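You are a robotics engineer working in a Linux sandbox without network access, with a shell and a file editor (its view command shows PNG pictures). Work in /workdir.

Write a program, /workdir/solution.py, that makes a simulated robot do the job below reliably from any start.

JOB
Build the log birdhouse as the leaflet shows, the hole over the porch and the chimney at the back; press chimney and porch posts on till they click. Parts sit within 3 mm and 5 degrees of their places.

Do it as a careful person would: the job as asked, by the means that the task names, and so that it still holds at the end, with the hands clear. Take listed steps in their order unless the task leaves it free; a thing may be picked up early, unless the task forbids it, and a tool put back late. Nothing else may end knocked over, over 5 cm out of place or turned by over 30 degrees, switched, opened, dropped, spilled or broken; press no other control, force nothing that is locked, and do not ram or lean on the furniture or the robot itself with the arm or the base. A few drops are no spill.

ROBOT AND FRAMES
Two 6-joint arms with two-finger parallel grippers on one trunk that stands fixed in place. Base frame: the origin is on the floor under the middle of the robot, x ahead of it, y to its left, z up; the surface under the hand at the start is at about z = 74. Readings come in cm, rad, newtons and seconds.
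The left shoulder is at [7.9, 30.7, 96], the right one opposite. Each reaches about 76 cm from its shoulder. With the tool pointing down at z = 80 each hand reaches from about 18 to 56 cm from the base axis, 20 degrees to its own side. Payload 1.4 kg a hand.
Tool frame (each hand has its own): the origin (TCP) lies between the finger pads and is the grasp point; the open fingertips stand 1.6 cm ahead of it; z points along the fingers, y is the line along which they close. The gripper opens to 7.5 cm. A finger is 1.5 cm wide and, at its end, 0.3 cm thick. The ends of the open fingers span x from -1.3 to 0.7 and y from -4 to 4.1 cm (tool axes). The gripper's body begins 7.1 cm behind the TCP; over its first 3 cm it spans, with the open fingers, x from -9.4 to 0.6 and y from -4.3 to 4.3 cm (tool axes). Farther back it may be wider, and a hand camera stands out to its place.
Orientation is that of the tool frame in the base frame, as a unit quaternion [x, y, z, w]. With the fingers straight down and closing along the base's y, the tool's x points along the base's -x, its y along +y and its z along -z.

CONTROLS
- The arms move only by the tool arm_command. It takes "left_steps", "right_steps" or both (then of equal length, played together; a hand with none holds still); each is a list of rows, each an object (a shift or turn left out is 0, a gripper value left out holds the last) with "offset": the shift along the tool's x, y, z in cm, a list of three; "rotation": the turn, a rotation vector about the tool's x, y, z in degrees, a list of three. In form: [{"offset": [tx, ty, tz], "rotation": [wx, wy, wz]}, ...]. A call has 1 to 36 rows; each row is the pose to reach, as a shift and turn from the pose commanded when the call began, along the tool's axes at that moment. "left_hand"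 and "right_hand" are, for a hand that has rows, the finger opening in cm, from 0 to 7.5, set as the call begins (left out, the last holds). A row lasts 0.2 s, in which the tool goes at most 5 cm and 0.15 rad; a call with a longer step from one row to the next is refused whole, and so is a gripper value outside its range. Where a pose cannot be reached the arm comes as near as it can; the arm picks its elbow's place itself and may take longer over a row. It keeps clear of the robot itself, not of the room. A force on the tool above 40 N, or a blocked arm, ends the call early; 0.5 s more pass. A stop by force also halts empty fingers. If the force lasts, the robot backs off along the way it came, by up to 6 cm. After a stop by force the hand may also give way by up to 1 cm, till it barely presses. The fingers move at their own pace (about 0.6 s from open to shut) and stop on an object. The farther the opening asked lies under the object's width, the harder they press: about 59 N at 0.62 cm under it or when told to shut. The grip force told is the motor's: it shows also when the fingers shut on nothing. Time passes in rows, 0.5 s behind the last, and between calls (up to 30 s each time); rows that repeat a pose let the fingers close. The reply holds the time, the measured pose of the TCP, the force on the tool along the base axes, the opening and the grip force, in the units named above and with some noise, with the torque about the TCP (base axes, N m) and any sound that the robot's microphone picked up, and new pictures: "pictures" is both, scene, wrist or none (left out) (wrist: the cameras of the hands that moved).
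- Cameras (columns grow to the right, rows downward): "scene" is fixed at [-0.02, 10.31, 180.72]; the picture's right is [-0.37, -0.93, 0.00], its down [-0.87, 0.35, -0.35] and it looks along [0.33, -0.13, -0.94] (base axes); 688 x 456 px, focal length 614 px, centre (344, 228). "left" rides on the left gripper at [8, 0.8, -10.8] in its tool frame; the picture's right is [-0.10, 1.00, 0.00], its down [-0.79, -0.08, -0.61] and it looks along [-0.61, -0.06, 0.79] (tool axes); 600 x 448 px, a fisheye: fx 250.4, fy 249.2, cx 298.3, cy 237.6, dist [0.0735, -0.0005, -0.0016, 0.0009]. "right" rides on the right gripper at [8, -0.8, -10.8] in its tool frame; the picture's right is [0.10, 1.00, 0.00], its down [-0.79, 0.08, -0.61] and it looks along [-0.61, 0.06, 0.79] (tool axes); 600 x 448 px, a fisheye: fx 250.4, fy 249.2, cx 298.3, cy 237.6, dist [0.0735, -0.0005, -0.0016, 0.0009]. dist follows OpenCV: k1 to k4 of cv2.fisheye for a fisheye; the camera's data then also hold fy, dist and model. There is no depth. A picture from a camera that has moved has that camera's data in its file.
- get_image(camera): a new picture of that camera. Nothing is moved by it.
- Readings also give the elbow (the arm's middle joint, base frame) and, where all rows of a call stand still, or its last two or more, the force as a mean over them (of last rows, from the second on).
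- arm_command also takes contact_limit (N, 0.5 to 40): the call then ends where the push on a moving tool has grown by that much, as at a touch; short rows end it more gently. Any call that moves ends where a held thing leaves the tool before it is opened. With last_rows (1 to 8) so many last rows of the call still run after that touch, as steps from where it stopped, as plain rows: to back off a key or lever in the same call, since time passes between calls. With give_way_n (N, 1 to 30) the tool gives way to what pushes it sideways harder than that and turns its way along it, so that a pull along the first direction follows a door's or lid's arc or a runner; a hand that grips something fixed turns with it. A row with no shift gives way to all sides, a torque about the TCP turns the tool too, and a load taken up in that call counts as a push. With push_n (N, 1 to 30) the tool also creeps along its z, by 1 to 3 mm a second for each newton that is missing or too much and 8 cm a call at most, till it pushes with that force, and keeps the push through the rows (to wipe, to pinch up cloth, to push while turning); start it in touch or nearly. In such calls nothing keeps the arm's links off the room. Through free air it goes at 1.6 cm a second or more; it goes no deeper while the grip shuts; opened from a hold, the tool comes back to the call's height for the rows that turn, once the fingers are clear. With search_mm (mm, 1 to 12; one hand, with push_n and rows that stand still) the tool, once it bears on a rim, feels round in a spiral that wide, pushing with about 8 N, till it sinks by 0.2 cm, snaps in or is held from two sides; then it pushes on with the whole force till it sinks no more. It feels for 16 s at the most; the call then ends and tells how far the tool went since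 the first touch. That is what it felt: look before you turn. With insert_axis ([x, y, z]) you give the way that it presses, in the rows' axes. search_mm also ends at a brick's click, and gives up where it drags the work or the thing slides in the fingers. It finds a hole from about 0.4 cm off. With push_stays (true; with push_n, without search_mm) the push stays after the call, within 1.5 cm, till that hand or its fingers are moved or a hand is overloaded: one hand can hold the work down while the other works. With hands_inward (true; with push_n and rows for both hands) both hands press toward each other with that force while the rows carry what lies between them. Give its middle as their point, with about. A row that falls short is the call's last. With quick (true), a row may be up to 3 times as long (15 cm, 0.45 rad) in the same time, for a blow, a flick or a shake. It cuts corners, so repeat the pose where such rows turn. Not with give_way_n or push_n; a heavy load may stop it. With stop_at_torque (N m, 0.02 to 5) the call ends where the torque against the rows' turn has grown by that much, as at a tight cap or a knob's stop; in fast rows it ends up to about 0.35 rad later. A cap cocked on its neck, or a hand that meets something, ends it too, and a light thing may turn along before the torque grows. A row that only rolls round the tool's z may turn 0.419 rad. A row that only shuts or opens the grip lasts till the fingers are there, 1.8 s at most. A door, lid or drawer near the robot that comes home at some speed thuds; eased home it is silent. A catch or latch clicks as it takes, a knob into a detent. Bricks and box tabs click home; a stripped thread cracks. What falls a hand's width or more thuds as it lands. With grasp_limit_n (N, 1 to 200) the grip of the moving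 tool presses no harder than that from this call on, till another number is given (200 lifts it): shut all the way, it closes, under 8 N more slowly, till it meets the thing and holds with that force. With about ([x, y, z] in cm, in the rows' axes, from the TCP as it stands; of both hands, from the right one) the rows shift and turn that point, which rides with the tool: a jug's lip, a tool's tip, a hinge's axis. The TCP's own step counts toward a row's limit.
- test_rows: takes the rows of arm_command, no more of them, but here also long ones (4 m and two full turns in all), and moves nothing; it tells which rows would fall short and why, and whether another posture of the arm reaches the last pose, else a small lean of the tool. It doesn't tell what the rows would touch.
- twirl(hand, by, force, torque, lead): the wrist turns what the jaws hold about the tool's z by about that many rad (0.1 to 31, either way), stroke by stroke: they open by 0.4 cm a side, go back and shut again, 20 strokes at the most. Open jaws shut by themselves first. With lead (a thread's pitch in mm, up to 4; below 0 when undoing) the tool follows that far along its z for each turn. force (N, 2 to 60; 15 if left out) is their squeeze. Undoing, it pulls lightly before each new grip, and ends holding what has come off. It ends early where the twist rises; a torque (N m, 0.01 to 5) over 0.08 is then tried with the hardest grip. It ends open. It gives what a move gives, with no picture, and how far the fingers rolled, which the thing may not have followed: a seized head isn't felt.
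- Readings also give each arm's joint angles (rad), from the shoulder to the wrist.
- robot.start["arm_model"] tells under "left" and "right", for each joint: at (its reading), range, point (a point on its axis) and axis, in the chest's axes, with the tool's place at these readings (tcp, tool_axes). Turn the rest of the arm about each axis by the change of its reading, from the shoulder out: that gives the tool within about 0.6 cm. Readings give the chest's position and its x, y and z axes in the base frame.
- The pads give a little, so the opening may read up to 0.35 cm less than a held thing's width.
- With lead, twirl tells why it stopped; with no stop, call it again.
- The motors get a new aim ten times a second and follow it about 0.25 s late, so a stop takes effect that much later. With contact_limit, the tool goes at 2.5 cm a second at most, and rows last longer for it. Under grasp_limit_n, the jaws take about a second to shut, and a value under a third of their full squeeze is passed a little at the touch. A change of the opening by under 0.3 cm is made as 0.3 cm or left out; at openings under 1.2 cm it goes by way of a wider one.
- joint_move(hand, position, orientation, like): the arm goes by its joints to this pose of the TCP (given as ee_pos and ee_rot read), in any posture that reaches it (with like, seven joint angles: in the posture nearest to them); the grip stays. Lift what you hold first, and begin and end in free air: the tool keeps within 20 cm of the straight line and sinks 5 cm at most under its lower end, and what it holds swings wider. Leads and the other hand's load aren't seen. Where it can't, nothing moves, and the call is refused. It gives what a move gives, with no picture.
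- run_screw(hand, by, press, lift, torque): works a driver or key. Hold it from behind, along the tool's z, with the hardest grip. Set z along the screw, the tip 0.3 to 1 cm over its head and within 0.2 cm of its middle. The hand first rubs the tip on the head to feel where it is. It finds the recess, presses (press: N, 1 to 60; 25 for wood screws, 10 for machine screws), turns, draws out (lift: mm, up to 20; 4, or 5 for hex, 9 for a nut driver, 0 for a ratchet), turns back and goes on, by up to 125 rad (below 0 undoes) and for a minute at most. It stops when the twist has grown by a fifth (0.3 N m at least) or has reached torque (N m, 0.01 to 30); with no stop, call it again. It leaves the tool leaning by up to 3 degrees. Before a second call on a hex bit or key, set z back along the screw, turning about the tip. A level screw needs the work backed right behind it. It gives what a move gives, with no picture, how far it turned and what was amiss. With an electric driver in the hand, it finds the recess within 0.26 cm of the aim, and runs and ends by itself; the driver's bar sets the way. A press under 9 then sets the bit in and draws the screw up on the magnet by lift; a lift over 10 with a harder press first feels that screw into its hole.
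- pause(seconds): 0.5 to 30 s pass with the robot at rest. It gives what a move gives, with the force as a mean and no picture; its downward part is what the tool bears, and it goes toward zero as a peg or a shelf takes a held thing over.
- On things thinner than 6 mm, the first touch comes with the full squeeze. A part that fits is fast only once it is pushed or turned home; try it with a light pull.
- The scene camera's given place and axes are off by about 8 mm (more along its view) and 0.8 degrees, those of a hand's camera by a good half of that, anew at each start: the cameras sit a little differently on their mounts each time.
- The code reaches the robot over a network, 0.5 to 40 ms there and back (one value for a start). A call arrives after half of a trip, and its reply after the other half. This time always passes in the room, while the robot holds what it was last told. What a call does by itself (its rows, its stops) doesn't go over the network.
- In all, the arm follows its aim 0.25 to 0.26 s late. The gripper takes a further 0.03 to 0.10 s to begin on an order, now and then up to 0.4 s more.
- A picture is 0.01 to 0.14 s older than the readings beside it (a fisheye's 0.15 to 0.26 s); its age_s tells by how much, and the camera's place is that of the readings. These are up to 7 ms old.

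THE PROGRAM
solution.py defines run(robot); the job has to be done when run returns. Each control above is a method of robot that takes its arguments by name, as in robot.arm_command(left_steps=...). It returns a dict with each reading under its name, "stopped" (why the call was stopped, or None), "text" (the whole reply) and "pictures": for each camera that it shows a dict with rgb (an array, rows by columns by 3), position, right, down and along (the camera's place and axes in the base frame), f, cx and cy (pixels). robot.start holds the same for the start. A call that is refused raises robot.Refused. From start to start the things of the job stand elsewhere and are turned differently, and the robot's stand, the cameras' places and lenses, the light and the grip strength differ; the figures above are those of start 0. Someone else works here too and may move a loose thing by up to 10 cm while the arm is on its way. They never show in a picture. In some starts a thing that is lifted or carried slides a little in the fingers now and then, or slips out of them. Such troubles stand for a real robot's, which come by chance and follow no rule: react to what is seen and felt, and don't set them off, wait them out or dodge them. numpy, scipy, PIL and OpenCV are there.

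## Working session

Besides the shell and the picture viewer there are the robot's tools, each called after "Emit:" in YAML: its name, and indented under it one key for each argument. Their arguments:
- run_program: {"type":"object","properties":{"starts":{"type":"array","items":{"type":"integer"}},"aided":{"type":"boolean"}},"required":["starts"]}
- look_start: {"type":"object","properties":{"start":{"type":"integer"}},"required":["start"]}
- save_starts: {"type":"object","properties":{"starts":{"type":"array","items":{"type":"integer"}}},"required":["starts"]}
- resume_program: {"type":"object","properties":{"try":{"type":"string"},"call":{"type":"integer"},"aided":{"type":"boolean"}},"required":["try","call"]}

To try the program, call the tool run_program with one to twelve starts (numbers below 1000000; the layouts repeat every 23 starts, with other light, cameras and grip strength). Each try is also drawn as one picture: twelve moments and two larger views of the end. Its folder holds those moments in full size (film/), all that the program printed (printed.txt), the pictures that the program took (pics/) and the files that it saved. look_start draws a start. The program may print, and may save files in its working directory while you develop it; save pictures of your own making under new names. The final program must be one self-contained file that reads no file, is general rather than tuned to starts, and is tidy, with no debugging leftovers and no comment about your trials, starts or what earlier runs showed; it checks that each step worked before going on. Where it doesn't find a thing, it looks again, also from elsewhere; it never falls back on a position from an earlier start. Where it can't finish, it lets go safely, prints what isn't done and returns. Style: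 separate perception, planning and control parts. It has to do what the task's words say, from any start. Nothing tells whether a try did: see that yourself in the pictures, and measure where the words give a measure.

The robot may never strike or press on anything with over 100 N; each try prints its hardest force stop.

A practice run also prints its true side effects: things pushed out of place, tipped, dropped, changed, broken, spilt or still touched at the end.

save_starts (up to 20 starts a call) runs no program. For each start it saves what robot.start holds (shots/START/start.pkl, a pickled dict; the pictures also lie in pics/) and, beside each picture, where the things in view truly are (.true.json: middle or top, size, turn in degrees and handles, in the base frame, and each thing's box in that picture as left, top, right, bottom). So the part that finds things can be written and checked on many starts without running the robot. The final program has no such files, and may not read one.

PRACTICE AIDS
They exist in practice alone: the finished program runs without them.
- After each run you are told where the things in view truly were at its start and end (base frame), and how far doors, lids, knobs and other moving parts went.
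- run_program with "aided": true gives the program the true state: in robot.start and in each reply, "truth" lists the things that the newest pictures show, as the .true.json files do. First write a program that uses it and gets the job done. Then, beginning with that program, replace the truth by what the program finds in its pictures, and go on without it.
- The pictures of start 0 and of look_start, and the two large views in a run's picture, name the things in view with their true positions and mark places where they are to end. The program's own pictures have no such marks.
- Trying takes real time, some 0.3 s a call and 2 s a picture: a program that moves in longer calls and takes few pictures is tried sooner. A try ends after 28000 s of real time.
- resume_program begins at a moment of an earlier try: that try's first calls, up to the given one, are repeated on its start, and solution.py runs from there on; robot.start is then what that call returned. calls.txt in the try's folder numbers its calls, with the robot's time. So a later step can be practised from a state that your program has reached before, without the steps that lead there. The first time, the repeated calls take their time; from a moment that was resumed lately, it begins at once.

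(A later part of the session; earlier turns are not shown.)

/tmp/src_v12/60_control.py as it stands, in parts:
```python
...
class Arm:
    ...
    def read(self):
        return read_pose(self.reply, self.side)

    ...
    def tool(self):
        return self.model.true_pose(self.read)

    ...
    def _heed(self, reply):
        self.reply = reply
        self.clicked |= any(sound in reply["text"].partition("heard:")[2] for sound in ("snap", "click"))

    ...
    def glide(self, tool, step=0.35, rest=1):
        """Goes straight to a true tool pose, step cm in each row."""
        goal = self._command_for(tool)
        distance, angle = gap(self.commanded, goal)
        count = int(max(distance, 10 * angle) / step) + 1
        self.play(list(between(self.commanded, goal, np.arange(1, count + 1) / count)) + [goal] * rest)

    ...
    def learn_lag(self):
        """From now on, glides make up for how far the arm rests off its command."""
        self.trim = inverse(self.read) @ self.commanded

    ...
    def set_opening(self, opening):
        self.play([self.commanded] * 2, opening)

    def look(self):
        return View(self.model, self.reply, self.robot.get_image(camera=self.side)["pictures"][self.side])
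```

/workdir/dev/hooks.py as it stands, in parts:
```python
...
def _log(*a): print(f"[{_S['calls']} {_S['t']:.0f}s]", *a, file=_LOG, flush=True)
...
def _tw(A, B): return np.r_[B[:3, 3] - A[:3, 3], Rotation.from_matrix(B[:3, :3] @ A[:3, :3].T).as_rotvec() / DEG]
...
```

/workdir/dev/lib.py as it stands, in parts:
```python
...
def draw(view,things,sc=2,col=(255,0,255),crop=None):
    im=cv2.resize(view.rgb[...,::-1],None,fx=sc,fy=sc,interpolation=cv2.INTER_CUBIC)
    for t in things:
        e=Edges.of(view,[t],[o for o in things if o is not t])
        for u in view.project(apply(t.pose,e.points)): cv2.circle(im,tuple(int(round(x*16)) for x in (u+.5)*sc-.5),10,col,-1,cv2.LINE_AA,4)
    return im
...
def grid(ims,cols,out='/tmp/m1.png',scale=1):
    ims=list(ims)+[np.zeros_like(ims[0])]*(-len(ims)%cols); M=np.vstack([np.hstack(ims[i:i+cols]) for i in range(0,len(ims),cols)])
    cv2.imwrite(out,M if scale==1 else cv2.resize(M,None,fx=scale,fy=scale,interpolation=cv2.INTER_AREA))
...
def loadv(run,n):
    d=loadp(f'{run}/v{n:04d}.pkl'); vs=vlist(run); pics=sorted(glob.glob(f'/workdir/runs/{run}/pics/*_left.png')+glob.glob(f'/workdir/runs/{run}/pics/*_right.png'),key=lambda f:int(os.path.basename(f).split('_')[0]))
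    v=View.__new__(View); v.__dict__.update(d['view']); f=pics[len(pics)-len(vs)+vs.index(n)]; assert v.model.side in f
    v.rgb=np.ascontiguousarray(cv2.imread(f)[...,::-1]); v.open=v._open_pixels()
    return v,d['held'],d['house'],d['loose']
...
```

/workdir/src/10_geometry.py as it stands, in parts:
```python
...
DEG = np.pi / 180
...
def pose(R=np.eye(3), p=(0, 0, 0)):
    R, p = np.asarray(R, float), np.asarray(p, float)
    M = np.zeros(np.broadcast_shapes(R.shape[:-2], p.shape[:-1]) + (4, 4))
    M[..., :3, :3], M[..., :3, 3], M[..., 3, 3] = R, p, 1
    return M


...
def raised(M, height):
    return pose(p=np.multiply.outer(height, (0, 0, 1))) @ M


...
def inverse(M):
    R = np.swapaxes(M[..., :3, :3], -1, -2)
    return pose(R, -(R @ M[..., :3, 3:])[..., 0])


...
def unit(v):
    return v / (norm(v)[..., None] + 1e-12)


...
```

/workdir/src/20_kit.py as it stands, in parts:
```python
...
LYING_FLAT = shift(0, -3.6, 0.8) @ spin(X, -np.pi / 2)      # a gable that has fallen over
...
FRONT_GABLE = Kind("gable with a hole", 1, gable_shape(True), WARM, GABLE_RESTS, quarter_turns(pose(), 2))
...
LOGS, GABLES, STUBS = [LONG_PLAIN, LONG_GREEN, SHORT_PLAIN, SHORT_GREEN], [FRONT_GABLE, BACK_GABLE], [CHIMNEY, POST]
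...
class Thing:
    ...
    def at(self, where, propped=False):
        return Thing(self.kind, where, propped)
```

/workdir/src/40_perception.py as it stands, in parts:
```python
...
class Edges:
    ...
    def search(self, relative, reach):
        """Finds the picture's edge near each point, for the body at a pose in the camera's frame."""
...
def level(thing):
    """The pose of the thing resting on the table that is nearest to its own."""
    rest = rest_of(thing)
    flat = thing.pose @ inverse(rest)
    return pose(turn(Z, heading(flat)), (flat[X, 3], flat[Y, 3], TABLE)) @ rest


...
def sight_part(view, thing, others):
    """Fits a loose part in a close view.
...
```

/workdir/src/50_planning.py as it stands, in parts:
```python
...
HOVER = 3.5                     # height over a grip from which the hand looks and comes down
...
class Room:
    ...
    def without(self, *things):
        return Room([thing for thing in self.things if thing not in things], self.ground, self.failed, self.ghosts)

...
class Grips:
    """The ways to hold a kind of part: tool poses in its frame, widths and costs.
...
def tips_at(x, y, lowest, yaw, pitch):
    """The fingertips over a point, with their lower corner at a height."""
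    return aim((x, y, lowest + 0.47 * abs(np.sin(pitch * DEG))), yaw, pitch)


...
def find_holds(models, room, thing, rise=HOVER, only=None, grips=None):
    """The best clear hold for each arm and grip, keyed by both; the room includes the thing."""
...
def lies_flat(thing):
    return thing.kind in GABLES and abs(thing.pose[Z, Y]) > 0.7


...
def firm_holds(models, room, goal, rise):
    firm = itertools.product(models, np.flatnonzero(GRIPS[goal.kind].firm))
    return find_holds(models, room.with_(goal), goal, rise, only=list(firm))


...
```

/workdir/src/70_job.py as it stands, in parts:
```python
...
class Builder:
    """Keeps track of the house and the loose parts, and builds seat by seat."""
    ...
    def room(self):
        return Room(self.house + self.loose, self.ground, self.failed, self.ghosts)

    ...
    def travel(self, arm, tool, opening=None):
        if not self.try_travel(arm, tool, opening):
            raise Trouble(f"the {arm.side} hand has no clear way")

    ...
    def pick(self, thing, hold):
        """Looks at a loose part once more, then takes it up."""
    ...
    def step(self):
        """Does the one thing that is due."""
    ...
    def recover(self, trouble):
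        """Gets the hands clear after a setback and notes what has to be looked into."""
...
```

View /workdir/runs/053_start70/film.png

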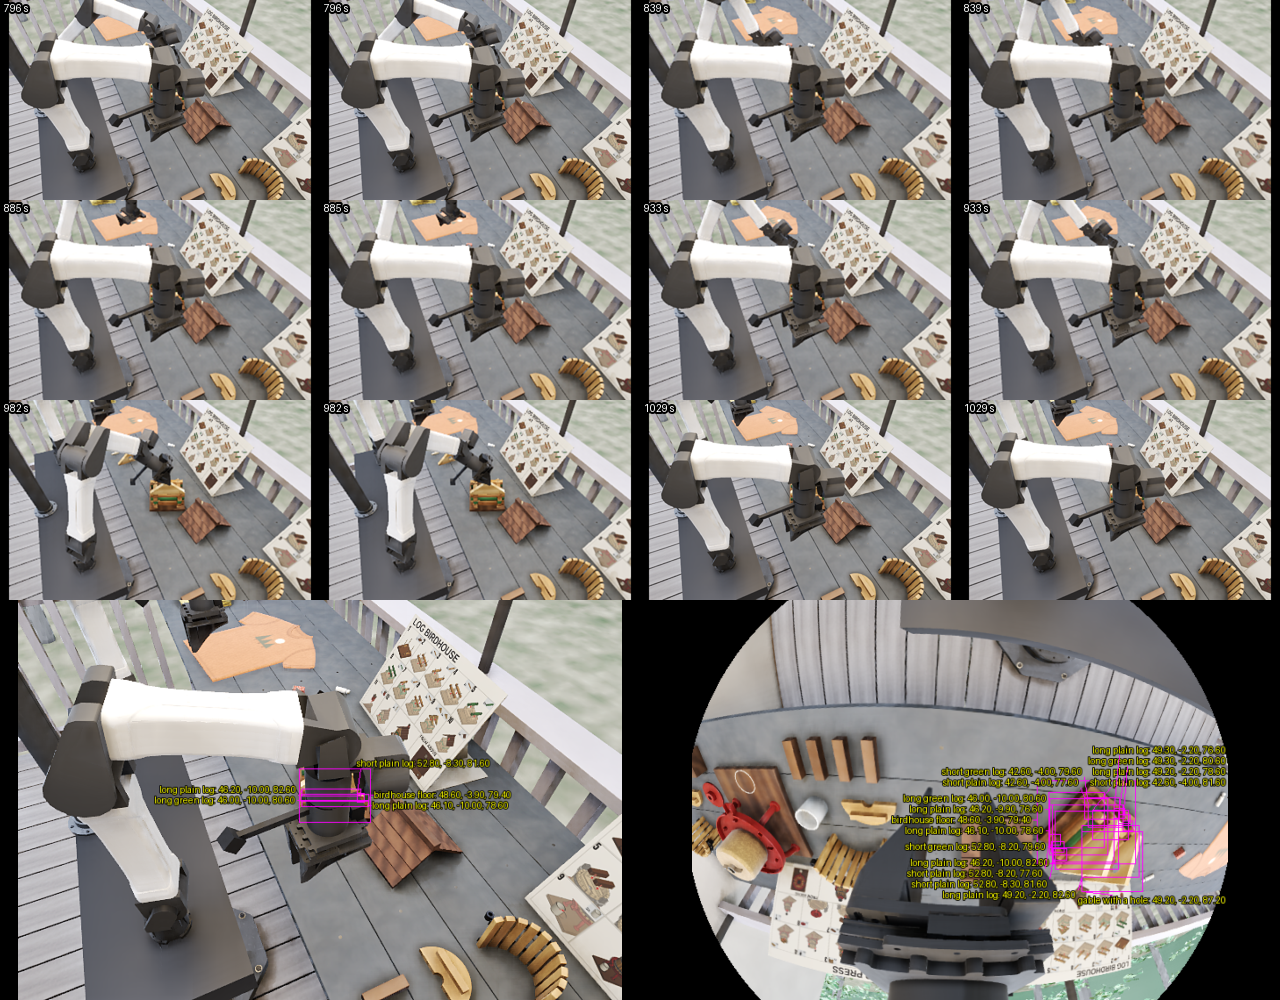

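```bash
cd /workdir; cat > /tmp/t.py <<'EOF'
from lib import *
run='053_start70'; ims=[]
for n in (533,536,547,623,629,634):
    v,held,house,loose=loadv(run,n)
    th=[t for t in loose if t.kind in GABLES]+([held.at(v.tool@held.pose)] if held else [])
    ims.append(draw(v,th,sc=1))
grid(ims,3)
EOF
./py /tmp/t.py; grep -v "glide miss\|cmd" runs/053_start70/log.txt | sed -n '60,100p'
```

```text
[644 967s]  insert 14 right [ 45.6 -10. ] up 1.0 pitch 48 w1.6/3.3 c0.3
[647 972s]    look right [ 45.01 -10.19  93.53]
[647 972s]    held sup 0.90/108 [ 0.13 -0.15  0.24 -0.11  1.7  -0.33] 0.0s
[647 972s]    house sup 0.72/467 [ 0.14  0.   -0.03 -0.25  0.03  0.16] 0.2s
[650 974s]    look right [45.31 -9.75 92.61]
[650 974s]    held sup 0.93/111 [-0.02 -0.03 -0.11 -0.2  -0.07  0.25] 0.0s
[650 974s]    house sup 0.71/503 [-0.07  0.05  0.01 -0.1   0.07  0.02] 0.3s
[656 980s]      settle 6 [ 0.07 -0.    0.05  0.05 -0.09 -0.06]
[658 982s]    look right [45.48 -9.87 90.62]
[658 982s]    held sup 0.91/109 [-0.06 -0.01 -0.01  0.22  0.55 -0.2 ] 0.0s
[658 982s]    house sup 0.70/529 [-0.05  0.01 -0.02  0.01  0.19  0.11] 0.3s
[658 982s]    misfit [0.22 0.43]
[662 986s]    look right [45.36 -9.9  93.44]
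[662 986s]    house sup 0.78/613 [ 0.11 -0.15  0.04 -0.39  0.12 -0.22] 0.3s
[662 986s]    SEAT 14 sup 0.97/118 [] [-0.06  0.13  0.14 -0.08  0.06  0.3 ]
[662 986s]    misfit [0.1  0.06]
[662 986s] STEP 15
[662 986s]  pick gable with a hole left [41.  31.9] up 1.0 pitch 30 w1.6/3.3 c0.2
[667 993s]    look left [40.48 31.75 84.18]
[667 993s]    part gable with a hole sup 0.92/136 [ 0.33 -0.03  0.1   0.6   0.06  0.05] 0.0s
[672 1000s]  insert 15 left [49.  -2.3] up 1.0 pitch 30 w1.6/3.3 c0.3
[675 1004s]    look left [48.53 -2.22 93.72]
[675 1004s]    held sup 0.86/90 [-0.22 -0.11 -0.05 -0.75  1.18  0.27] 0.0s
[675 1004s]    house sup 0.73/968 [-0.17  0.09  0.1   0.08 -0.01 -0.09] 0.4s
[678 1007s]    look left [48.29 -1.93 92.35]
[678 1007s]    held sup 0.92/88 [-0.11 -0.01  0.11 -0.06  2.42  0.54] 0.0s
[678 1007s]    house sup 0.72/1037 [ 0.2   0.17  0.15  0.16 -0.01  0.3 ] 0.5s
[681 1010s]    look left [48.35 -1.66 92.19]
[681 1010s]    held sup 0.90/89 [-0.05 -0.03  0.04 -0.19  2.63  0.34] 0.0s
[681 1010s]    house sup 0.69/982 [-0.17 -0.11  0.08  0.16  0.04 -0.19] 0.4s
[684 1012s]    look left [48.13 -1.76 92.01]
[684 1012s]    held sup 0.86/93 [-0.02  0.03  0.01  0.27 -0.57 -0.15] 0.1s
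[684 1012s]    house sup 0.70/982 [-0.01 -0.04  0.11  0.21  0.14 -0.1 ] 0.4s
[690 1017s]      settle 6 [-0.    0.03  0.04 -0.03  0.19 -0.22]
[692 1019s]    look left [48.21 -1.86 90.68]
[692 1019s]    held sup 0.88/92 [ 0.   -0.02 -0.02  0.08 -0.33 -0.2 ] 0.0s
[692 1019s]    house sup 0.70/1007 [0.02 0.09 0.06 0.22 0.25 0.06] 0.6s
[692 1019s]    misfit [0.15 0.6 ]
[696 1024s]    look left [48.45 -1.91 93.83]
[696 1024s]    house sup 0.70/983 [ 0.11  0.05  0.11  0.26 -0.01  0.34] 0.5s
[696 1024s]    SEAT 15 sup 0.86/136 [] [-0.13  0.07  0.14  0.59  0.05  0.87]
```

View /tmp/m1.png

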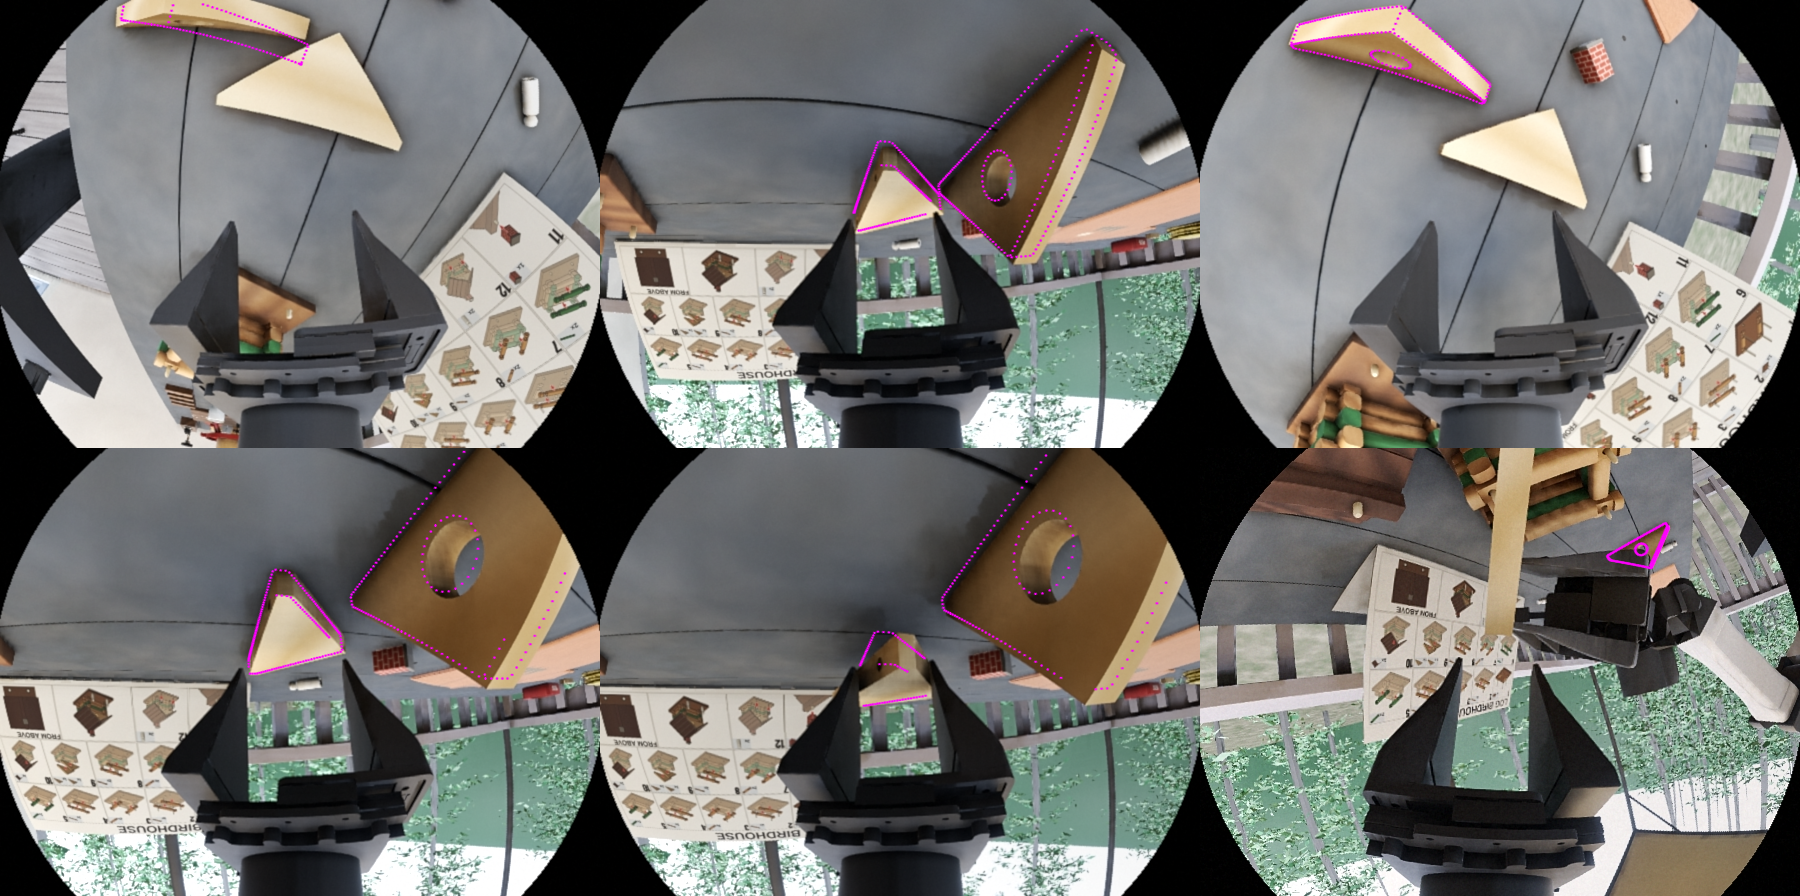

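```bash
cd /workdir; cat > dev/wedge.py <<'EOF'
exec(open('/workdir/dev/flat.py').read().split("_adv = ")[0])
def _wedges(width, turned_round, pitch, low=0.3):
    for end in (1, -1):
        inward = np.array([-end * np.cos(20 * DEG), np.sin(20 * DEG)])
        x, y = (end * 8.755, LYING_FLAT[Y, 3]) + (width / 2 / np.tan(20 * DEG) - 0.45) * inward
        yield inverse(LYING_FLAT) @ tips_at(x, y, low, np.arctan2(*inward[::-1]) / DEG + turned_round, pitch), width + 0.3, 0
def _experiment(b):
    try: b.step()
    except Trouble as t: b.recover(t)
    b.step()
    g = next(t for t in b.loose if lies_flat(t))
    for t in list(b.loose):
        if t.kind in GABLES and t is not g: other = t
    for width, tr, pitch, force in TRIALS:
        takes = find_holds(b.models[:1], b.room, g, grips=Grips(_wedges(width, tr, pitch)))
        if not takes: _log('EXP', width, tr, pitch, force, 'no hold'); continue
        hold = min(takes.values(), key=lambda h: h.cost); arm = b.arms[hold.model]
        try:
            b.travel(arm, raised(hold.tool, HOVER), hold.opening)
            fit = sight_part(arm.look(), hold.thing, b.room.without(g).things); tool = fit.pose @ hold.grip
            arm.glide(raised(tool, 1.8), step=0.6); arm.learn_lag(); arm.glide(raised(tool, 0.6)); arm.learn_lag(); arm.glide(tool)
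            arm._heed(arm.robot.arm_command(left_steps=[{}] * 6, left_hand=0.0, grasp_limit_n=force)); w = [arm.opening]
            if w[0] > 1:
                arm.glide(raised(tool, 2.0), step=0.8); w.append(arm.opening)
                arm.glide(raised(tool, 2.0), rest=20); w.append(arm.opening)
                arm.glide(tool, step=0.6)
            arm.set_opening(hold.opening); arm.glide(raised(tool, HOVER), step=1)
            before = g.pose
            if w[-1] > 1: g.pose = level(g.at(sight_part(arm.look(), g.at(level(g.at(fit.pose))), b.room.without(g).things).pose))
            else:
                b.loose.remove(g); b.leads.append(g.middle); b.search([]); g = next(t for t in b.loose if lies_flat(t))
            _log('EXP', width, tr, pitch, force, 'widths', w, 'sup', round(fit.support, 2), 'moved', _tw(before, g.pose))
        except Trouble as t: _log('EXP fail', t); b.recover(t)
    return False
TRIALS = [(4.2, 180, 0, 200), (3.0, 180, 0, 200), (4.2, 0, 41, 200), (4.2, 180, 12, 200), (4.2, 180, -12, 200), (4.2, 0, 29, 200), (4.2, 0, 53, 200), (3.0, 0, 41, 200),
          (4.2, 180, 0, 15), (4.2, 0, 41, 15), (3.0, 0, 41, 15), (3.0, 180, 0, 15)]
Builder.advance = _experiment
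EOF
sed -i 's/^LEAN, MOVE = .*/LEAN, MOVE = 40, (-2, -20, 0)/' dev/flat.py
./build dev 040_start70/ck0512.pkl wedge
```

```text
3260 solution.py
```

Emit:
resume_program:
  try: "040_start70"
  call: 512

```text
start 70: the program ran to its end; ended at 833 s after 23 calls; force stops 0; side effects: none; picture: runs/054_start70/film.png
truly, at the start (base frame, cm): birdhouse floor middle [52.0, -2.3, 79.4], turned -96.0 degrees; long plain log middle [35.5, 0.8, 75.0], turned -108.0 degrees; long plain log middle [56.8, 11.8, 75.0], turned 0.0 degrees; short plain log middle [37.8, -16.3, 75.0], turned -10.0 degrees; short plain log middle [38.0, -21.5, 75.0], turned 0.0 degrees; long plain log middle [36.7, 11.1, 75.0], turned 1.0 degrees; long plain log middle [57.5, 15.5, 75.0], turned 0.0 degrees; short green log middle [38.5, -26.7, 75.0], turned -11.0 degrees; short green log middle [52.8, -37.9, 75.0], turned 2.0 degrees; long green log middle [38.2, 16.6, 75.0], turned 12.0 degrees; long green log middle [59.7, 29.3, 75.0], turned -8.0 degrees; short plain log middle [36.3, -32.2, 75.0], turned 7.0 degrees; short plain log middle [37.4, -39.5, 75.0], turned 28.0 degrees; long plain log middle [38.4, 23.7, 75.0], turned -6.0 degrees; long plain log middle [57.1, 22.8, 75.0], turned 1.0 degrees; gable with a hole middle [41.7, 31.2, 77.7], turned -4.0 degrees
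truly, at the end (base frame, cm): birdhouse floor middle [48.6, -3.9, 79.4], turned 158.0 degrees; long plain log middle [46.2, -9.9, 76.6], turned 158.0 degrees; long plain log middle [46.2, -10.0, 82.6], turned -23.0 degrees; short plain log middle [42.6, -4.0, 81.6], turned 67.0 degrees; short plain log middle [42.6, -4.0, 77.6], turned 67.0 degrees; long plain log middle [46.1, -10.0, 78.6], turned -23.0 degrees; long plain log middle [49.2, -2.2, 78.6], turned -23.0 degrees; short green log middle [52.8, -8.2, 79.6], turned 68.0 degrees; short green log middle [42.6, -4.0, 79.6], turned 68.0 degrees; long green log middle [46.0, -10.0, 80.6], turned -23.0 degrees; long green log middle [49.3, -2.2, 80.6], turned -23.0 degrees; short plain log middle [52.8, -8.2, 77.6], turned 68.0 degrees; short plain log middle [52.8, -8.3, 81.6], turned 67.0 degrees; long plain log middle [49.2, -2.2, 82.6], turned -23.0 degrees; long plain log middle [49.3, -2.2, 76.6], turned -23.0 degrees; gable with a hole middle [41.7, 31.2, 77.7], turned -4.0 degrees
Not in place: 1 x plain gable.
Not in place: 1 x gable with a hole.
Not in place: 1 x roof.
Not in place: 1 x chimney.
Not in place: 2 x porch post.
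                                     ~~~~~^^^^^^^^^^^^^^^^^^^^^^^^^^^
  File "solution.py", line 1797, in __init__
    self.costs[~self.firm] += 2.5
numpy._core._exceptions._UFuncOutputCastingError: Cannot cast ufunc 'add' output from dtype('float64') to dtype('int64') with casting rule 'same_kind'

todo 6 calls 535 cpu 2
```

```bash
cd /workdir; grep "EXP\|TROUBLE\|find" runs/054_start70/log.txt; tail -5 runs/054_start70/log.txt
```

```text
[525 818s] TROUBLE Trouble PRACTICE DROP of plain gable at [50.9  15.84 89.91]
[533 826s]   find  2 views {'plain gable': 1} found 1 doubt [] 1.2s
    takes = find_holds(b.models[:1], b.room, g, grips=Grips(_wedges(width, tr, pitch)))
  File "solution.py", line 1797, in __init__
    self.costs[~self.firm] += 2.5
numpy._core._exceptions._UFuncOutputCastingError: Cannot cast ufunc 'add' output from dtype('float64') to dtype('int64') with casting rule 'same_kind'

[535 833s] END todo 6
```

```bash
cd /workdir; sed -i 's/width + 0.3, 0$/width + 0.3, 0.0/' dev/wedge.py; ./build dev 040_start70/ck0512.pkl wedge
```

```text
3260 solution.py
```

Emit:
resume_program:
  try: "040_start70"
  call: 512

```text
start 70: the program ran to its end; ended at 942 s after 92 calls; force stops 0; side effects: none; picture: runs/055_start70/film.png
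truly, at the start (base frame, cm): birdhouse floor middle [52.0, -2.3, 79.4], turned -96.0 degrees; long plain log middle [35.5, 0.8, 75.0], turned -108.0 degrees; long plain log middle [56.8, 11.8, 75.0], turned 0.0 degrees; short plain log middle [37.8, -16.3, 75.0], turned -10.0 degrees; short plain log middle [38.0, -21.5, 75.0], turned 0.0 degrees; long plain log middle [36.7, 11.1, 75.0], turned 1.0 degrees; long plain log middle [57.5, 15.5, 75.0], turned 0.0 degrees; short green log middle [38.5, -26.7, 75.0], turned -11.0 degrees; short green log middle [52.8, -37.9, 75.0], turned 2.0 degrees; long green log middle [38.2, 16.6, 75.0], turned 12.0 degrees; long green log middle [59.7, 29.3, 75.0], turned -8.0 degrees; short plain log middle [36.3, -32.2, 75.0], turned 7.0 degrees; short plain log middle [37.4, -39.5, 75.0], turned 28.0 degrees; long plain log middle [38.4, 23.7, 75.0], turned -6.0 degrees; long plain log middle [57.1, 22.8, 75.0], turned 1.0 degrees; gable with a hole middle [41.7, 31.2, 77.7], turned -4.0 degrees
truly, at the end (base frame, cm): birdhouse floor middle [48.6, -3.9, 79.4], turned 158.0 degrees; long plain log middle [46.2, -9.9, 76.6], turned 158.0 degrees; long plain log middle [46.2, -10.0, 82.6], turned -23.0 degrees; short plain log middle [42.6, -4.0, 81.6], turned 67.0 degrees; short plain log middle [42.6, -4.0, 77.6], turned 67.0 degrees; long plain log middle [46.1, -10.0, 78.6], turned -23.0 degrees; long plain log middle [49.2, -2.2, 78.6], turned -23.0 degrees; short green log middle [52.8, -8.2, 79.6], turned 68.0 degrees; short green log middle [42.6, -4.0, 79.6], turned 68.0 degrees; long green log middle [46.0, -10.0, 80.6], turned -23.0 degrees; long green log middle [49.3, -2.2, 80.6], turned -23.0 degrees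; short plain log middle [52.8, -8.2, 77.6], turned 68.0 degrees; short plain log middle [52.8, -8.3, 81.6], turned 67.0 degrees; long plain log middle [49.2, -2.2, 82.6], turned -23.0 degrees; long plain log middle [49.3, -2.2, 76.6], turned -23.0 degrees; gable with a hole middle [41.7, 31.2, 77.7], turned -4.0 degrees
The work gets no further.
Not in place: 1 x plain gable.
Not in place: 1 x gable with a hole.
Not in place: 1 x roof.
Not in place: 1 x chimney.
Not in place: 2 x porch post.
todo 6 calls 604 cpu 5
```

```bash
cd /workdir; grep "EXP\|TROUBLE\|find" runs/055_start70/log.txt; tail -5 runs/055_start70/log.txt
```

```text
[525 818s] TROUBLE Trouble PRACTICE DROP of plain gable at [50.93 15.89 89.87]
[533 826s]   find  2 views {'plain gable': 1} found 1 doubt [] 1.3s
[533 826s] EXP 4.2 180 0 200 no hold
[533 826s] EXP 3.0 180 0 200 no hold
[548 849s]   find  2 views {'plain gable': 1} found 1 doubt [] 1.2s
[548 849s] EXP 4.2 0 41 200 widths [0.0] sup 0.92 moved [ 6.5  -2.62  0.    0.    0.   -1.95]
[548 849s] EXP 4.2 180 12 200 no hold
[548 849s] EXP 4.2 180 -12 200 no hold
[563 874s]   find  2 views {'plain gable': 1} found 1 doubt [] 1.3s
[563 874s] EXP 4.2 0 29 200 widths [0.0] sup 0.92 moved [ 5.64 -2.41  0.    0.   -0.    8.21]
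[563 874s] EXP 4.2 0 53 200 no hold
[576 897s] EXP 3.0 0 41 200 widths [1.68, 1.67, 1.67] sup 0.89 moved [ 1.08 -0.21  0.    0.    0.    0.12]
[576 897s] EXP 4.2 180 0 15 no hold
[589 917s] EXP 4.2 0 41 15 widths [1.79, 1.77, 1.77] sup 0.24 moved [ 1.99  0.45  0.   -0.    0.    8.35]
[602 936s] EXP 3.0 0 41 15 widths [1.79, 1.77, 1.77] sup 0.87 moved [ 2.05 -0.25  0.    0.   -0.    6.4 ]
[602 936s] EXP 3.0 180 0 15 no hold
[601 936s]      glide miss [-0.   -0.07 -0.29 -0.2  -0.06 -0.09] F [3.5, -0.8, -0.5]
[602 936s]    look left [61.93 10.98 79.22]
[602 936s] EXP 3.0 0 41 15 widths [1.79, 1.77, 1.77] sup 0.87 moved [ 2.05 -0.25  0.    0.   -0.    6.4 ]
[602 936s] EXP 3.0 180 0 15 no hold
[604 942s] END todo 6
```

```bash
cd /workdir; python3 - <<'EOF'
s=open('/workdir/dev/wedge.py').read()
a=s.index('def _wedges'); b=s.index('def _experiment')
s=s[:a]+'''def _wedges(width, turned_round, pitch, along, low=0.3):
    for end in (1, -1):
        u = np.array([-end * np.cos(along * DEG), np.sin(along * DEG)]); n = np.array([end * np.sin(along * DEG), np.cos(along * DEG)])
        lo, hi = -np.tan(along * DEG), np.tan((40 - along) * DEG); d = width / (hi - lo)
        x, y = (end * 8.755, LYING_FLAT[Y, 3]) + (d - 0.45) * u + d * (hi + lo) / 2 * n
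        yield inverse(LYING_FLAT) @ tips_at(x, y, low, np.arctan2(*u[::-1]) / DEG + turned_round, pitch), width + 0.3, 0.0
'''+s[b:]
s=s.replace("for width, tr, pitch, force in TRIALS","for width, tr, pitch, along, force in TRIALS").replace("_wedges(width, tr, pitch))","_wedges(width, tr, pitch, along))").replace("width, tr, pitch, force, '","width, tr, pitch, along, force, '")
s=s.replace("""    try: b.step()
""","""    g = next(t for t in b.loose if t.kind is FRONT_GABLE)
    try: b.pick(g, min(firm_holds(b.models[:1], b.room.without(g), g, HOVER).values(), key=lambda h: h.cost))
""")
a=s.index('TRIALS = '); b=s.index('Builder.advance')
s=s[:a]+'''TRIALS = [(4.2, 180, 0, 20, 200), (4.2, 0, 41, 0, 200), (4.2, 180, 0, 0, 200), (4.2, 0, 41, 40, 200), (4.2, 180, 0, 40, 200), (3.0, 180, 0, 20, 200), (4.2, 0, 20, 0, 200),
 (4.2, 180, 15, 20, 200), (4.2, 180, -12, 20, 200), (4.2, 180, 15, 0, 200), (4.2, 0, 0, 20, 200), (4.2, 0, 0, 0, 200), (4.2, 180, 0, 20, 15), (4.2, 0, 41, 0, 15)]
'''+s[b:]
open('/workdir/dev/wedge.py','w').write(s)
EOF
sed -i 's/^LEAN, MOVE = .*/LEAN, MOVE = 40, (-1, -15, 0)/' dev/flat.py
./build dev 040_start70/ck0512.pkl wedge
```

```text
3262 solution.py
```

Emit:
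resume_program:
  try: "040_start70"
  call: 512

```text
start 70: the program ran to its end; ended at 967 s after 122 calls; force stops 0; side effects: cabin front on the floor; picture: runs/056_start70/film.png
truly, at the start (base frame, cm): birdhouse floor middle [52.0, -2.3, 79.4], turned -96.0 degrees; long plain log middle [35.5, 0.8, 75.0], turned -108.0 degrees; long plain log middle [56.8, 11.8, 75.0], turned 0.0 degrees; short plain log middle [37.8, -16.3, 75.0], turned -10.0 degrees; short plain log middle [38.0, -21.5, 75.0], turned 0.0 degrees; long plain log middle [36.7, 11.1, 75.0], turned 1.0 degrees; long plain log middle [57.5, 15.5, 75.0], turned 0.0 degrees; short green log middle [38.5, -26.7, 75.0], turned -11.0 degrees; short green log middle [52.8, -37.9, 75.0], turned 2.0 degrees; long green log middle [38.2, 16.6, 75.0], turned 12.0 degrees; long green log middle [59.7, 29.3, 75.0], turned -8.0 degrees; short plain log middle [36.3, -32.2, 75.0], turned 7.0 degrees; short plain log middle [37.4, -39.5, 75.0], turned 28.0 degrees; long plain log middle [38.4, 23.7, 75.0], turned -6.0 degrees; long plain log middle [57.1, 22.8, 75.0], turned 1.0 degrees; gable with a hole middle [41.7, 31.2, 77.7], turned -4.0 degrees
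truly, at the end (base frame, cm): birdhouse floor middle [48.6, -3.9, 79.4], turned 158.0 degrees; long plain log middle [46.2, -9.9, 76.6], turned 158.0 degrees; long plain log middle [46.2, -10.0, 82.6], turned -23.0 degrees; short plain log middle [42.6, -4.0, 81.6], turned 67.0 degrees; short plain log middle [42.6, -4.0, 77.6], turned 67.0 degrees; long plain log middle [46.1, -10.0, 78.6], turned -23.0 degrees; long plain log middle [49.2, -2.2, 78.6], turned -23.0 degrees; short green log middle [52.8, -8.2, 79.6], turned 68.0 degrees; short green log middle [42.6, -4.0, 79.6], turned 68.0 degrees; long green log middle [46.0, -10.0, 80.6], turned -23.0 degrees; long green log middle [49.3, -2.2, 80.6], turned -23.0 degrees; short plain log middle [52.8, -8.2, 77.6], turned 68.0 degrees; short plain log middle [52.8, -8.3, 81.6], turned 67.0 degrees; long plain log middle [49.2, -2.2, 82.6], turned -23.0 degrees; long plain log middle [49.3, -2.2, 76.6], turned -23.0 degrees; gable with a hole middle [37.4, 4.6, 0.8], turned -130.0 degrees
Not in place: 1 x plain gable.
Not in place: 1 x gable with a hole.
Not in place: 1 x roof.
Not in place: 1 x chimney.
Not in place: 2 x porch post.
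    ~~~~~~~~~~~~~~~^^
  File "solution.py", line 3256, in _experiment
    b.loose.remove(g); b.leads.append(g.middle); b.search([]); g = next(t for t in b.loose if lies_flat(t))
                                                                   ~~~~^^^^^^^^^^^^^^^^^^^^^^^^^^^^^^^^^^^^
StopIteration

todo 6 calls 634 cpu 16
```

```bash
cd /workdir; grep "EXP\|TROUBLE\|find" runs/056_start70/log.txt; tail -5 runs/056_start70/log.txt
```

```text
[525 816s] TROUBLE Trouble PRACTICE DROP of gable with a hole at [40.42 16.27 89.97]
[533 825s]   find  2 views {'gable with a hole': 1} found 1 doubt [] 1.3s
[546 847s] EXP 4.2 180 0 20 200 widths [3.09, 3.09, 3.08] sup 0.83 moved [-1.15  0.67  0.   -0.   -0.   -3.95]
[546 847s] EXP 4.2 0 41 0 200 no hold
[561 864s]   find  2 views {'gable with a hole': 1} found 1 doubt [] 2.0s
[561 864s] EXP 4.2 180 0 0 200 widths [0.0] sup 0.98 moved [-5.07 -0.23  0.    0.    0.   30.84]
[576 884s]   find  2 views {'gable with a hole': 1} found 1 doubt [] 2.8s
[576 884s] EXP 4.2 0 41 40 200 widths [0.0] sup 0.93 moved [ 4.87  9.39  0.    0.    0.   15.84]
[589 906s] EXP 4.2 180 0 40 200 widths [3.08, 3.07, 3.07] sup 0.82 moved [ 0.43  0.17  0.   -0.   -0.   -2.04]
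[604 922s]   find  2 views {'gable with a hole': 1} found 1 doubt [] 3.6s
[604 922s] EXP 3.0 180 0 20 200 widths [0.0] sup 0.1 moved [ -4.46  -0.4    0.    -0.    -0.   -10.54]
[604 922s] EXP 4.2 0 20 0 200 no hold
[617 945s] EXP 4.2 180 15 20 200 widths [1.71, 1.71, 1.71] sup 0.98 moved [ 0.27  0.92  0.    0.   -0.    9.12]
[632 961s]   find  2 views {'gable with a hole': 1} found 0 doubt [('plain gable', [77.0, -15.0], 0.4), ('plain gable', [74.0, 22.0], 0.52), ('plain gable', [77.0, -17.0], 0.45)] 3.3s
    b.loose.remove(g); b.leads.append(g.middle); b.search([]); g = next(t for t in b.loose if lies_flat(t))
                                                                   ~~~~^^^^^^^^^^^^^^^^^^^^^^^^^^^^^^^^^^^^
StopIteration

[634 967s] END todo 6
```

```bash
cd /workdir; python3 - <<'EOF'
s=open('/workdir/dev/wedge.py').read()
s=s.replace("""            arm._heed(arm.robot.arm_command(left_steps=[{}] * 6, left_hand=0.0, grasp_limit_n=force)); w = [arm.opening]
            if w[0] > 1:
                arm.glide(raised(tool, 2.0), step=0.8); w.append(arm.opening)
                arm.glide(raised(tool, 2.0), rest=20); w.append(arm.opening)
                arm.glide(tool, step=0.6)
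""","""            w = []
            for f in force:
                arm._heed(arm.robot.arm_command(left_steps=[{}] * 12, left_hand=0.0, grasp_limit_n=f)); w.append(arm.opening)
                if w[-1] < 1: break
            if w[-1] > 1:
                arm.glide(raised(tool, 2.0), step=0.8, rest=10); w.append(arm.opening)
                back = pose(p=(width - w[-1]) / 0.73 * unit(tool[:3, X] * (1, 1, 0)) * (-1 if tr else 1))
                tool = back @ tool
                arm.glide(raised(tool, 2.0)); arm.glide(tool, step=0.6)
""")
a=s.index('TRIALS = '); b=s.index('Builder.advance')
s=s[:a]+'''TRIALS = [(4.2, 180, 0, 20, (4, 12, 25)), (4.2, 180, 0, 20, (15, 25)), (5.2, 180, 0, 20, (7, 25)), (4.2, 0, 41, 20, (4, 12, 25)), (4.2, 0, 41, 20, (15, 25)), (4.2, 180, 0, 40, (7, 25)),
 (4.2, 180, 0, 0, (7, 25)), (4.2, 180, 12, 20, (7, 25)), (4.2, 180, -12, 20, (7, 25)), (4.2, 0, 29, 20, (7, 25)), (4.2, 0, 41, 40, (7, 25)), (4.2, 0, 41, 0, (7, 25)), (3.5, 180, 0, 20, (7, 25)), (3.5, 0, 41, 20, (7, 25))]
'''+s[b:]
open('/workdir/dev/wedge.py','w').write(s)
EOF
./build dev 040_start70/ck0512.pkl wedge
```

```text
3266 solution.py
```

Emit:
resume_program:
  try: "040_start70"
  call: 512

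```text
start 70: the program ran to its end; ended at 1058 s after 155 calls; force stops 0; side effects: none; picture: runs/057_start70/film.png
truly, at the start (base frame, cm): birdhouse floor middle [52.0, -2.3, 79.4], turned -96.0 degrees; long plain log middle [35.5, 0.8, 75.0], turned -108.0 degrees; long plain log middle [56.8, 11.8, 75.0], turned 0.0 degrees; short plain log middle [37.8, -16.3, 75.0], turned -10.0 degrees; short plain log middle [38.0, -21.5, 75.0], turned 0.0 degrees; long plain log middle [36.7, 11.1, 75.0], turned 1.0 degrees; long plain log middle [57.5, 15.5, 75.0], turned 0.0 degrees; short green log middle [38.5, -26.7, 75.0], turned -11.0 degrees; short green log middle [52.8, -37.9, 75.0], turned 2.0 degrees; long green log middle [38.2, 16.6, 75.0], turned 12.0 degrees; long green log middle [59.7, 29.3, 75.0], turned -8.0 degrees; short plain log middle [36.3, -32.2, 75.0], turned 7.0 degrees; short plain log middle [37.4, -39.5, 75.0], turned 28.0 degrees; long plain log middle [38.4, 23.7, 75.0], turned -6.0 degrees; long plain log middle [57.1, 22.8, 75.0], turned 1.0 degrees; gable with a hole middle [41.7, 31.2, 77.7], turned -4.0 degrees
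truly, at the end (base frame, cm): birdhouse floor middle [48.6, -3.9, 79.4], turned 158.0 degrees; long plain log middle [46.2, -9.9, 76.6], turned 158.0 degrees; long plain log middle [46.2, -10.0, 82.6], turned -23.0 degrees; short plain log middle [42.6, -4.0, 81.6], turned 67.0 degrees; short plain log middle [42.6, -4.0, 77.6], turned 67.0 degrees; long plain log middle [46.1, -10.0, 78.6], turned -23.0 degrees; long plain log middle [49.2, -2.2, 78.6], turned -23.0 degrees; short green log middle [52.8, -8.2, 79.6], turned 68.0 degrees; short green log middle [42.6, -4.0, 79.6], turned 68.0 degrees; long green log middle [46.0, -10.0, 80.6], turned -23.0 degrees; long green log middle [49.3, -2.2, 80.6], turned -23.0 degrees; short plain log middle [52.8, -8.2, 77.6], turned 68.0 degrees; short plain log middle [52.8, -8.3, 81.6], turned 67.0 degrees; long plain log middle [49.2, -2.2, 82.6], turned -23.0 degrees; long plain log middle [49.3, -2.2, 76.6], turned -23.0 degrees; gable with a hole middle [33.1, 27.5, 74.8], turned 6.0 degrees
The work gets no further.
Not in place: 1 x plain gable.
Not in place: 1 x gable with a hole.
Not in place: 1 x roof.
Not in place: 1 x chimney.
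Not in place: 2 x porch post.
todo 6 calls 667 cpu 6
```

```bash
cd /workdir; r=$(ls -d runs/*_start70 | tail -1); echo $r; grep "EXP\|TROUBLE\|find" $r/log.txt; tail -5 $r/log.txt
```

```text
runs/057_start70
[525 816s] TROUBLE Trouble PRACTICE DROP of gable with a hole at [40.43 16.3  90.04]
[533 825s]   find  2 views {'gable with a hole': 1} found 1 doubt [] 1.3s
[544 847s] TROUBLE Trouble the left arm stopped: stopped in row 7 (left hand): the held thing left the tool; the commanded pose is now the measured one
[544 847s] EXP fail the left arm stopped: stopped in row 7 (left hand): the held thing left the tool; the commanded pose is now the measured one
[559 873s] TROUBLE Trouble the left arm stopped: stopped in row 5 (left hand): the held thing left the tool; the commanded pose is now the measured one
[559 873s] EXP fail the left arm stopped: stopped in row 5 (left hand): the held thing left the tool; the commanded pose is now the measured one
[572 893s] TROUBLE Trouble the left arm stopped: stopped in row 4 (left hand): the held thing left the tool; the commanded pose is now the measured one
[572 893s] EXP fail the left arm stopped: stopped in row 4 (left hand): the held thing left the tool; the commanded pose is now the measured one
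[590 923s]   find  2 views {'gable with a hole': 1} found 1 doubt [] 1.8s
[590 923s] EXP 4.2 0 41 20 (4, 12, 25) widths [0.0] sup 0.1 moved [-8.06  3.74  0.   -0.   -0.   14.02]
[590 923s] EXP 4.2 0 41 20 (15, 25) no hold
[604 951s] EXP 4.2 180 0 40 (7, 25) widths [3.33, 3.26, 3.22] sup 0.92 moved [ 0.16 -0.34  0.    0.    0.    2.29]
[623 988s]   find  2 views {'gable with a hole': 1} found 1 doubt [] 1.3s
[623 988s] EXP 4.2 180 0 0 (7, 25) widths [5.52, 1.54, 0.0] sup 0.1 moved [  0.75   0.96   0.    -0.     0.   -15.11]
[637 1012s] EXP 4.2 180 12 20 (7, 25) widths [4.38, 4.33, 3.28] sup 0.98 moved [-0.03  0.15  0.    0.   -0.   -2.29]
[651 1034s] EXP 4.2 180 -12 20 (7, 25) widths [4.16, 2.04, 1.77] sup 0.98 moved [-0.12  0.15  0.   -0.   -0.    0.01]
[651 1034s] EXP 4.2 0 29 20 (7, 25) no hold
[651 1034s] EXP 4.2 0 41 40 (7, 25) no hold
[651 1034s] EXP 4.2 0 41 0 (7, 25) no hold
[665 1055s] EXP 3.5 180 0 20 (7, 25) widths [3.43, 3.38, 3.2] sup 0.91 moved [ 0.02 -0.81  0.   -0.    0.   10.49]
[665 1055s] EXP 3.5 0 41 20 (7, 25) no hold
[664 1055s]      glide miss [-0.06  0.   -0.22  0.13 -0.06 -0.01] F [-0.5, -0.4, -0.5]
[665 1055s]    look left [38.15 25.74 79.42]
[665 1055s] EXP 3.5 180 0 20 (7, 25) widths [3.43, 3.38, 3.2] sup 0.91 moved [ 0.02 -0.81  0.   -0.    0.   10.49]
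[665 1055s] EXP 3.5 0 41 20 (7, 25) no hold
[667 1058s] END todo 6
```

```bash
cd /workdir; grep "cmd.*grasp_limit\|EXP\|TROUBLE\|part gable" runs/057_start70/log.txt | cut -c1-200
```

```text
[515 800s]    part gable with a hole sup 0.97/136 [0.2  0.07 0.2  0.47 0.   0.17] 0.0s
[525 816s] TROUBLE Trouble PRACTICE DROP of gable with a hole at [40.43 16.3  90.04]
[540 839s]    cmd left 12 {'left_hand': 0.0, 'grasp_limit_n': 4} w 4.25 F [0.6, -0.2, 1.0]  
[541 842s]    cmd left 12 {'left_hand': 0.0, 'grasp_limit_n': 12} w 4.16 F [-0.2, 0.2, 0.9]  
[542 845s]    cmd left 12 {'left_hand': 0.0, 'grasp_limit_n': 25} w 4.12 F [1.0, -0.4, 2.2]  
[544 847s] TROUBLE Trouble the left arm stopped: stopped in row 7 (left hand): the held thing left the tool; the commanded pose is now the measured one
[544 847s] EXP fail the left arm stopped: stopped in row 7 (left hand): the held thing left the tool; the commanded pose is now the measured one
[554 863s]    cmd left 12 {'left_hand': 0.0, 'grasp_limit_n': 15} w 4.25 F [-0.8, -0.6, 0.0]  
[555 866s]    cmd left 12 {'left_hand': 0.0, 'grasp_limit_n': 25} w 4.21 F [-0.1, -0.3, -0.3]  
[559 873s] TROUBLE Trouble the left arm stopped: stopped in row 5 (left hand): the held thing left the tool; the commanded pose is now the measured one
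[559 873s] EXP fail the left arm stopped: stopped in row 5 (left hand): the held thing left the tool; the commanded pose is now the measured one
[569 891s]    cmd left 12 {'left_hand': 0.0, 'grasp_limit_n': 7} w 1.93 F [-0.7, 1.0, 0.3]  
[570 891s]    cmd left 12 {'left_hand': 0.0, 'grasp_limit_n': 25} w 1.33 F [0.5, 0.2, -0.6] stopped in row 2 (left hand): the held thing left the tool; the commanded pose is now the measured one stopp
[572 893s] TROUBLE Trouble the left arm stopped: stopped in row 4 (left hand): the held thing left the tool; the commanded pose is now the measured one
[572 893s] EXP fail the left arm stopped: stopped in row 4 (left hand): the held thing left the tool; the commanded pose is now the measured one
[582 913s]    cmd left 12 {'left_hand': 0.0, 'grasp_limit_n': 4} w 0.0 F [-2.2, 0.4, 9.5]  
[590 923s] EXP 4.2 0 41 20 (4, 12, 25) widths [0.0] sup 0.1 moved [-8.06  3.74  0.   -0.   -0.   14.02]
[590 923s] EXP 4.2 0 41 20 (15, 25) no hold
[597 939s]    cmd left 12 {'left_hand': 0.0, 'grasp_limit_n': 7} w 3.33 F [0.2, -0.7, 0.0]  
[598 942s]    cmd left 12 {'left_hand': 0.0, 'grasp_limit_n': 25} w 3.26 F [0.0, 0.0, -0.2]  
[604 951s] EXP 4.2 180 0 40 (7, 25) widths [3.33, 3.26, 3.22] sup 0.92 moved [ 0.16 -0.34  0.    0.    0.    2.29]
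[611 966s]    cmd left 12 {'left_hand': 0.0, 'grasp_limit_n': 7} w 5.52 F [4.0, -1.7, 36.9]  
[612 970s]    cmd left 12 {'left_hand': 0.0, 'grasp_limit_n': 25} w 1.54 F [0.5, 2.2, 36.4]  
[623 988s] EXP 4.2 180 0 0 (7, 25) widths [5.52, 1.54, 0.0] sup 0.1 moved [  0.75   0.96   0.    -0.     0.   -15.11]
[630 1000s]    cmd left 12 {'left_hand': 0.0, 'grasp_limit_n': 7} w 4.38 F [0.1, 0.0, -0.1]  
[631 1003s]    cmd left 12 {'left_hand': 0.0, 'grasp_limit_n': 25} w 4.33 F [-0.3, -0.9, -0.6]  
[637 1012s] EXP 4.2 180 12 20 (7, 25) widths [4.38, 4.33, 3.28] sup 0.98 moved [-0.03  0.15  0.    0.   -0.   -2.29]
[644 1022s]    cmd left 12 {'left_hand': 0.0, 'grasp_limit_n': 7} w 4.16 F [0.4, 0.0, -0.2]  
[645 1023s]    cmd left 12 {'left_hand': 0.0, 'grasp_limit_n': 25} w 2.04 F [-0.4, -1.4, 0.0] stopped in row 7 (left hand): the held thing left the tool; the commanded pose is now the measured one sto
[651 1034s] EXP 4.2 180 -12 20 (7, 25) widths [4.16, 2.04, 1.77] sup 0.98 moved [-0.12  0.15  0.   -0.   -0.    0.01]
[651 1034s] EXP 4.2 0 29 20 (7, 25) no hold
[651 1034s] EXP 4.2 0 41 40 (7, 25) no hold
[651 1034s] EXP 4.2 0 41 0 (7, 25) no hold
[658 1044s]    cmd left 12 {'left_hand': 0.0, 'grasp_limit_n': 7} w 3.43 F [-0.8, 0.3, -0.1]  
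[659 1047s]    cmd left 12 {'left_hand': 0.0, 'grasp_limit_n': 25} w 3.38 F [1.1, -0.2, 0.4]  
[665 1055s] EXP 3.5 180 0 20 (7, 25) widths [3.43, 3.38, 3.2] sup 0.91 moved [ 0.02 -0.81  0.   -0.    0.   10.49]
[665 1055s] EXP 3.5 0 41 20 (7, 25) no hold
```

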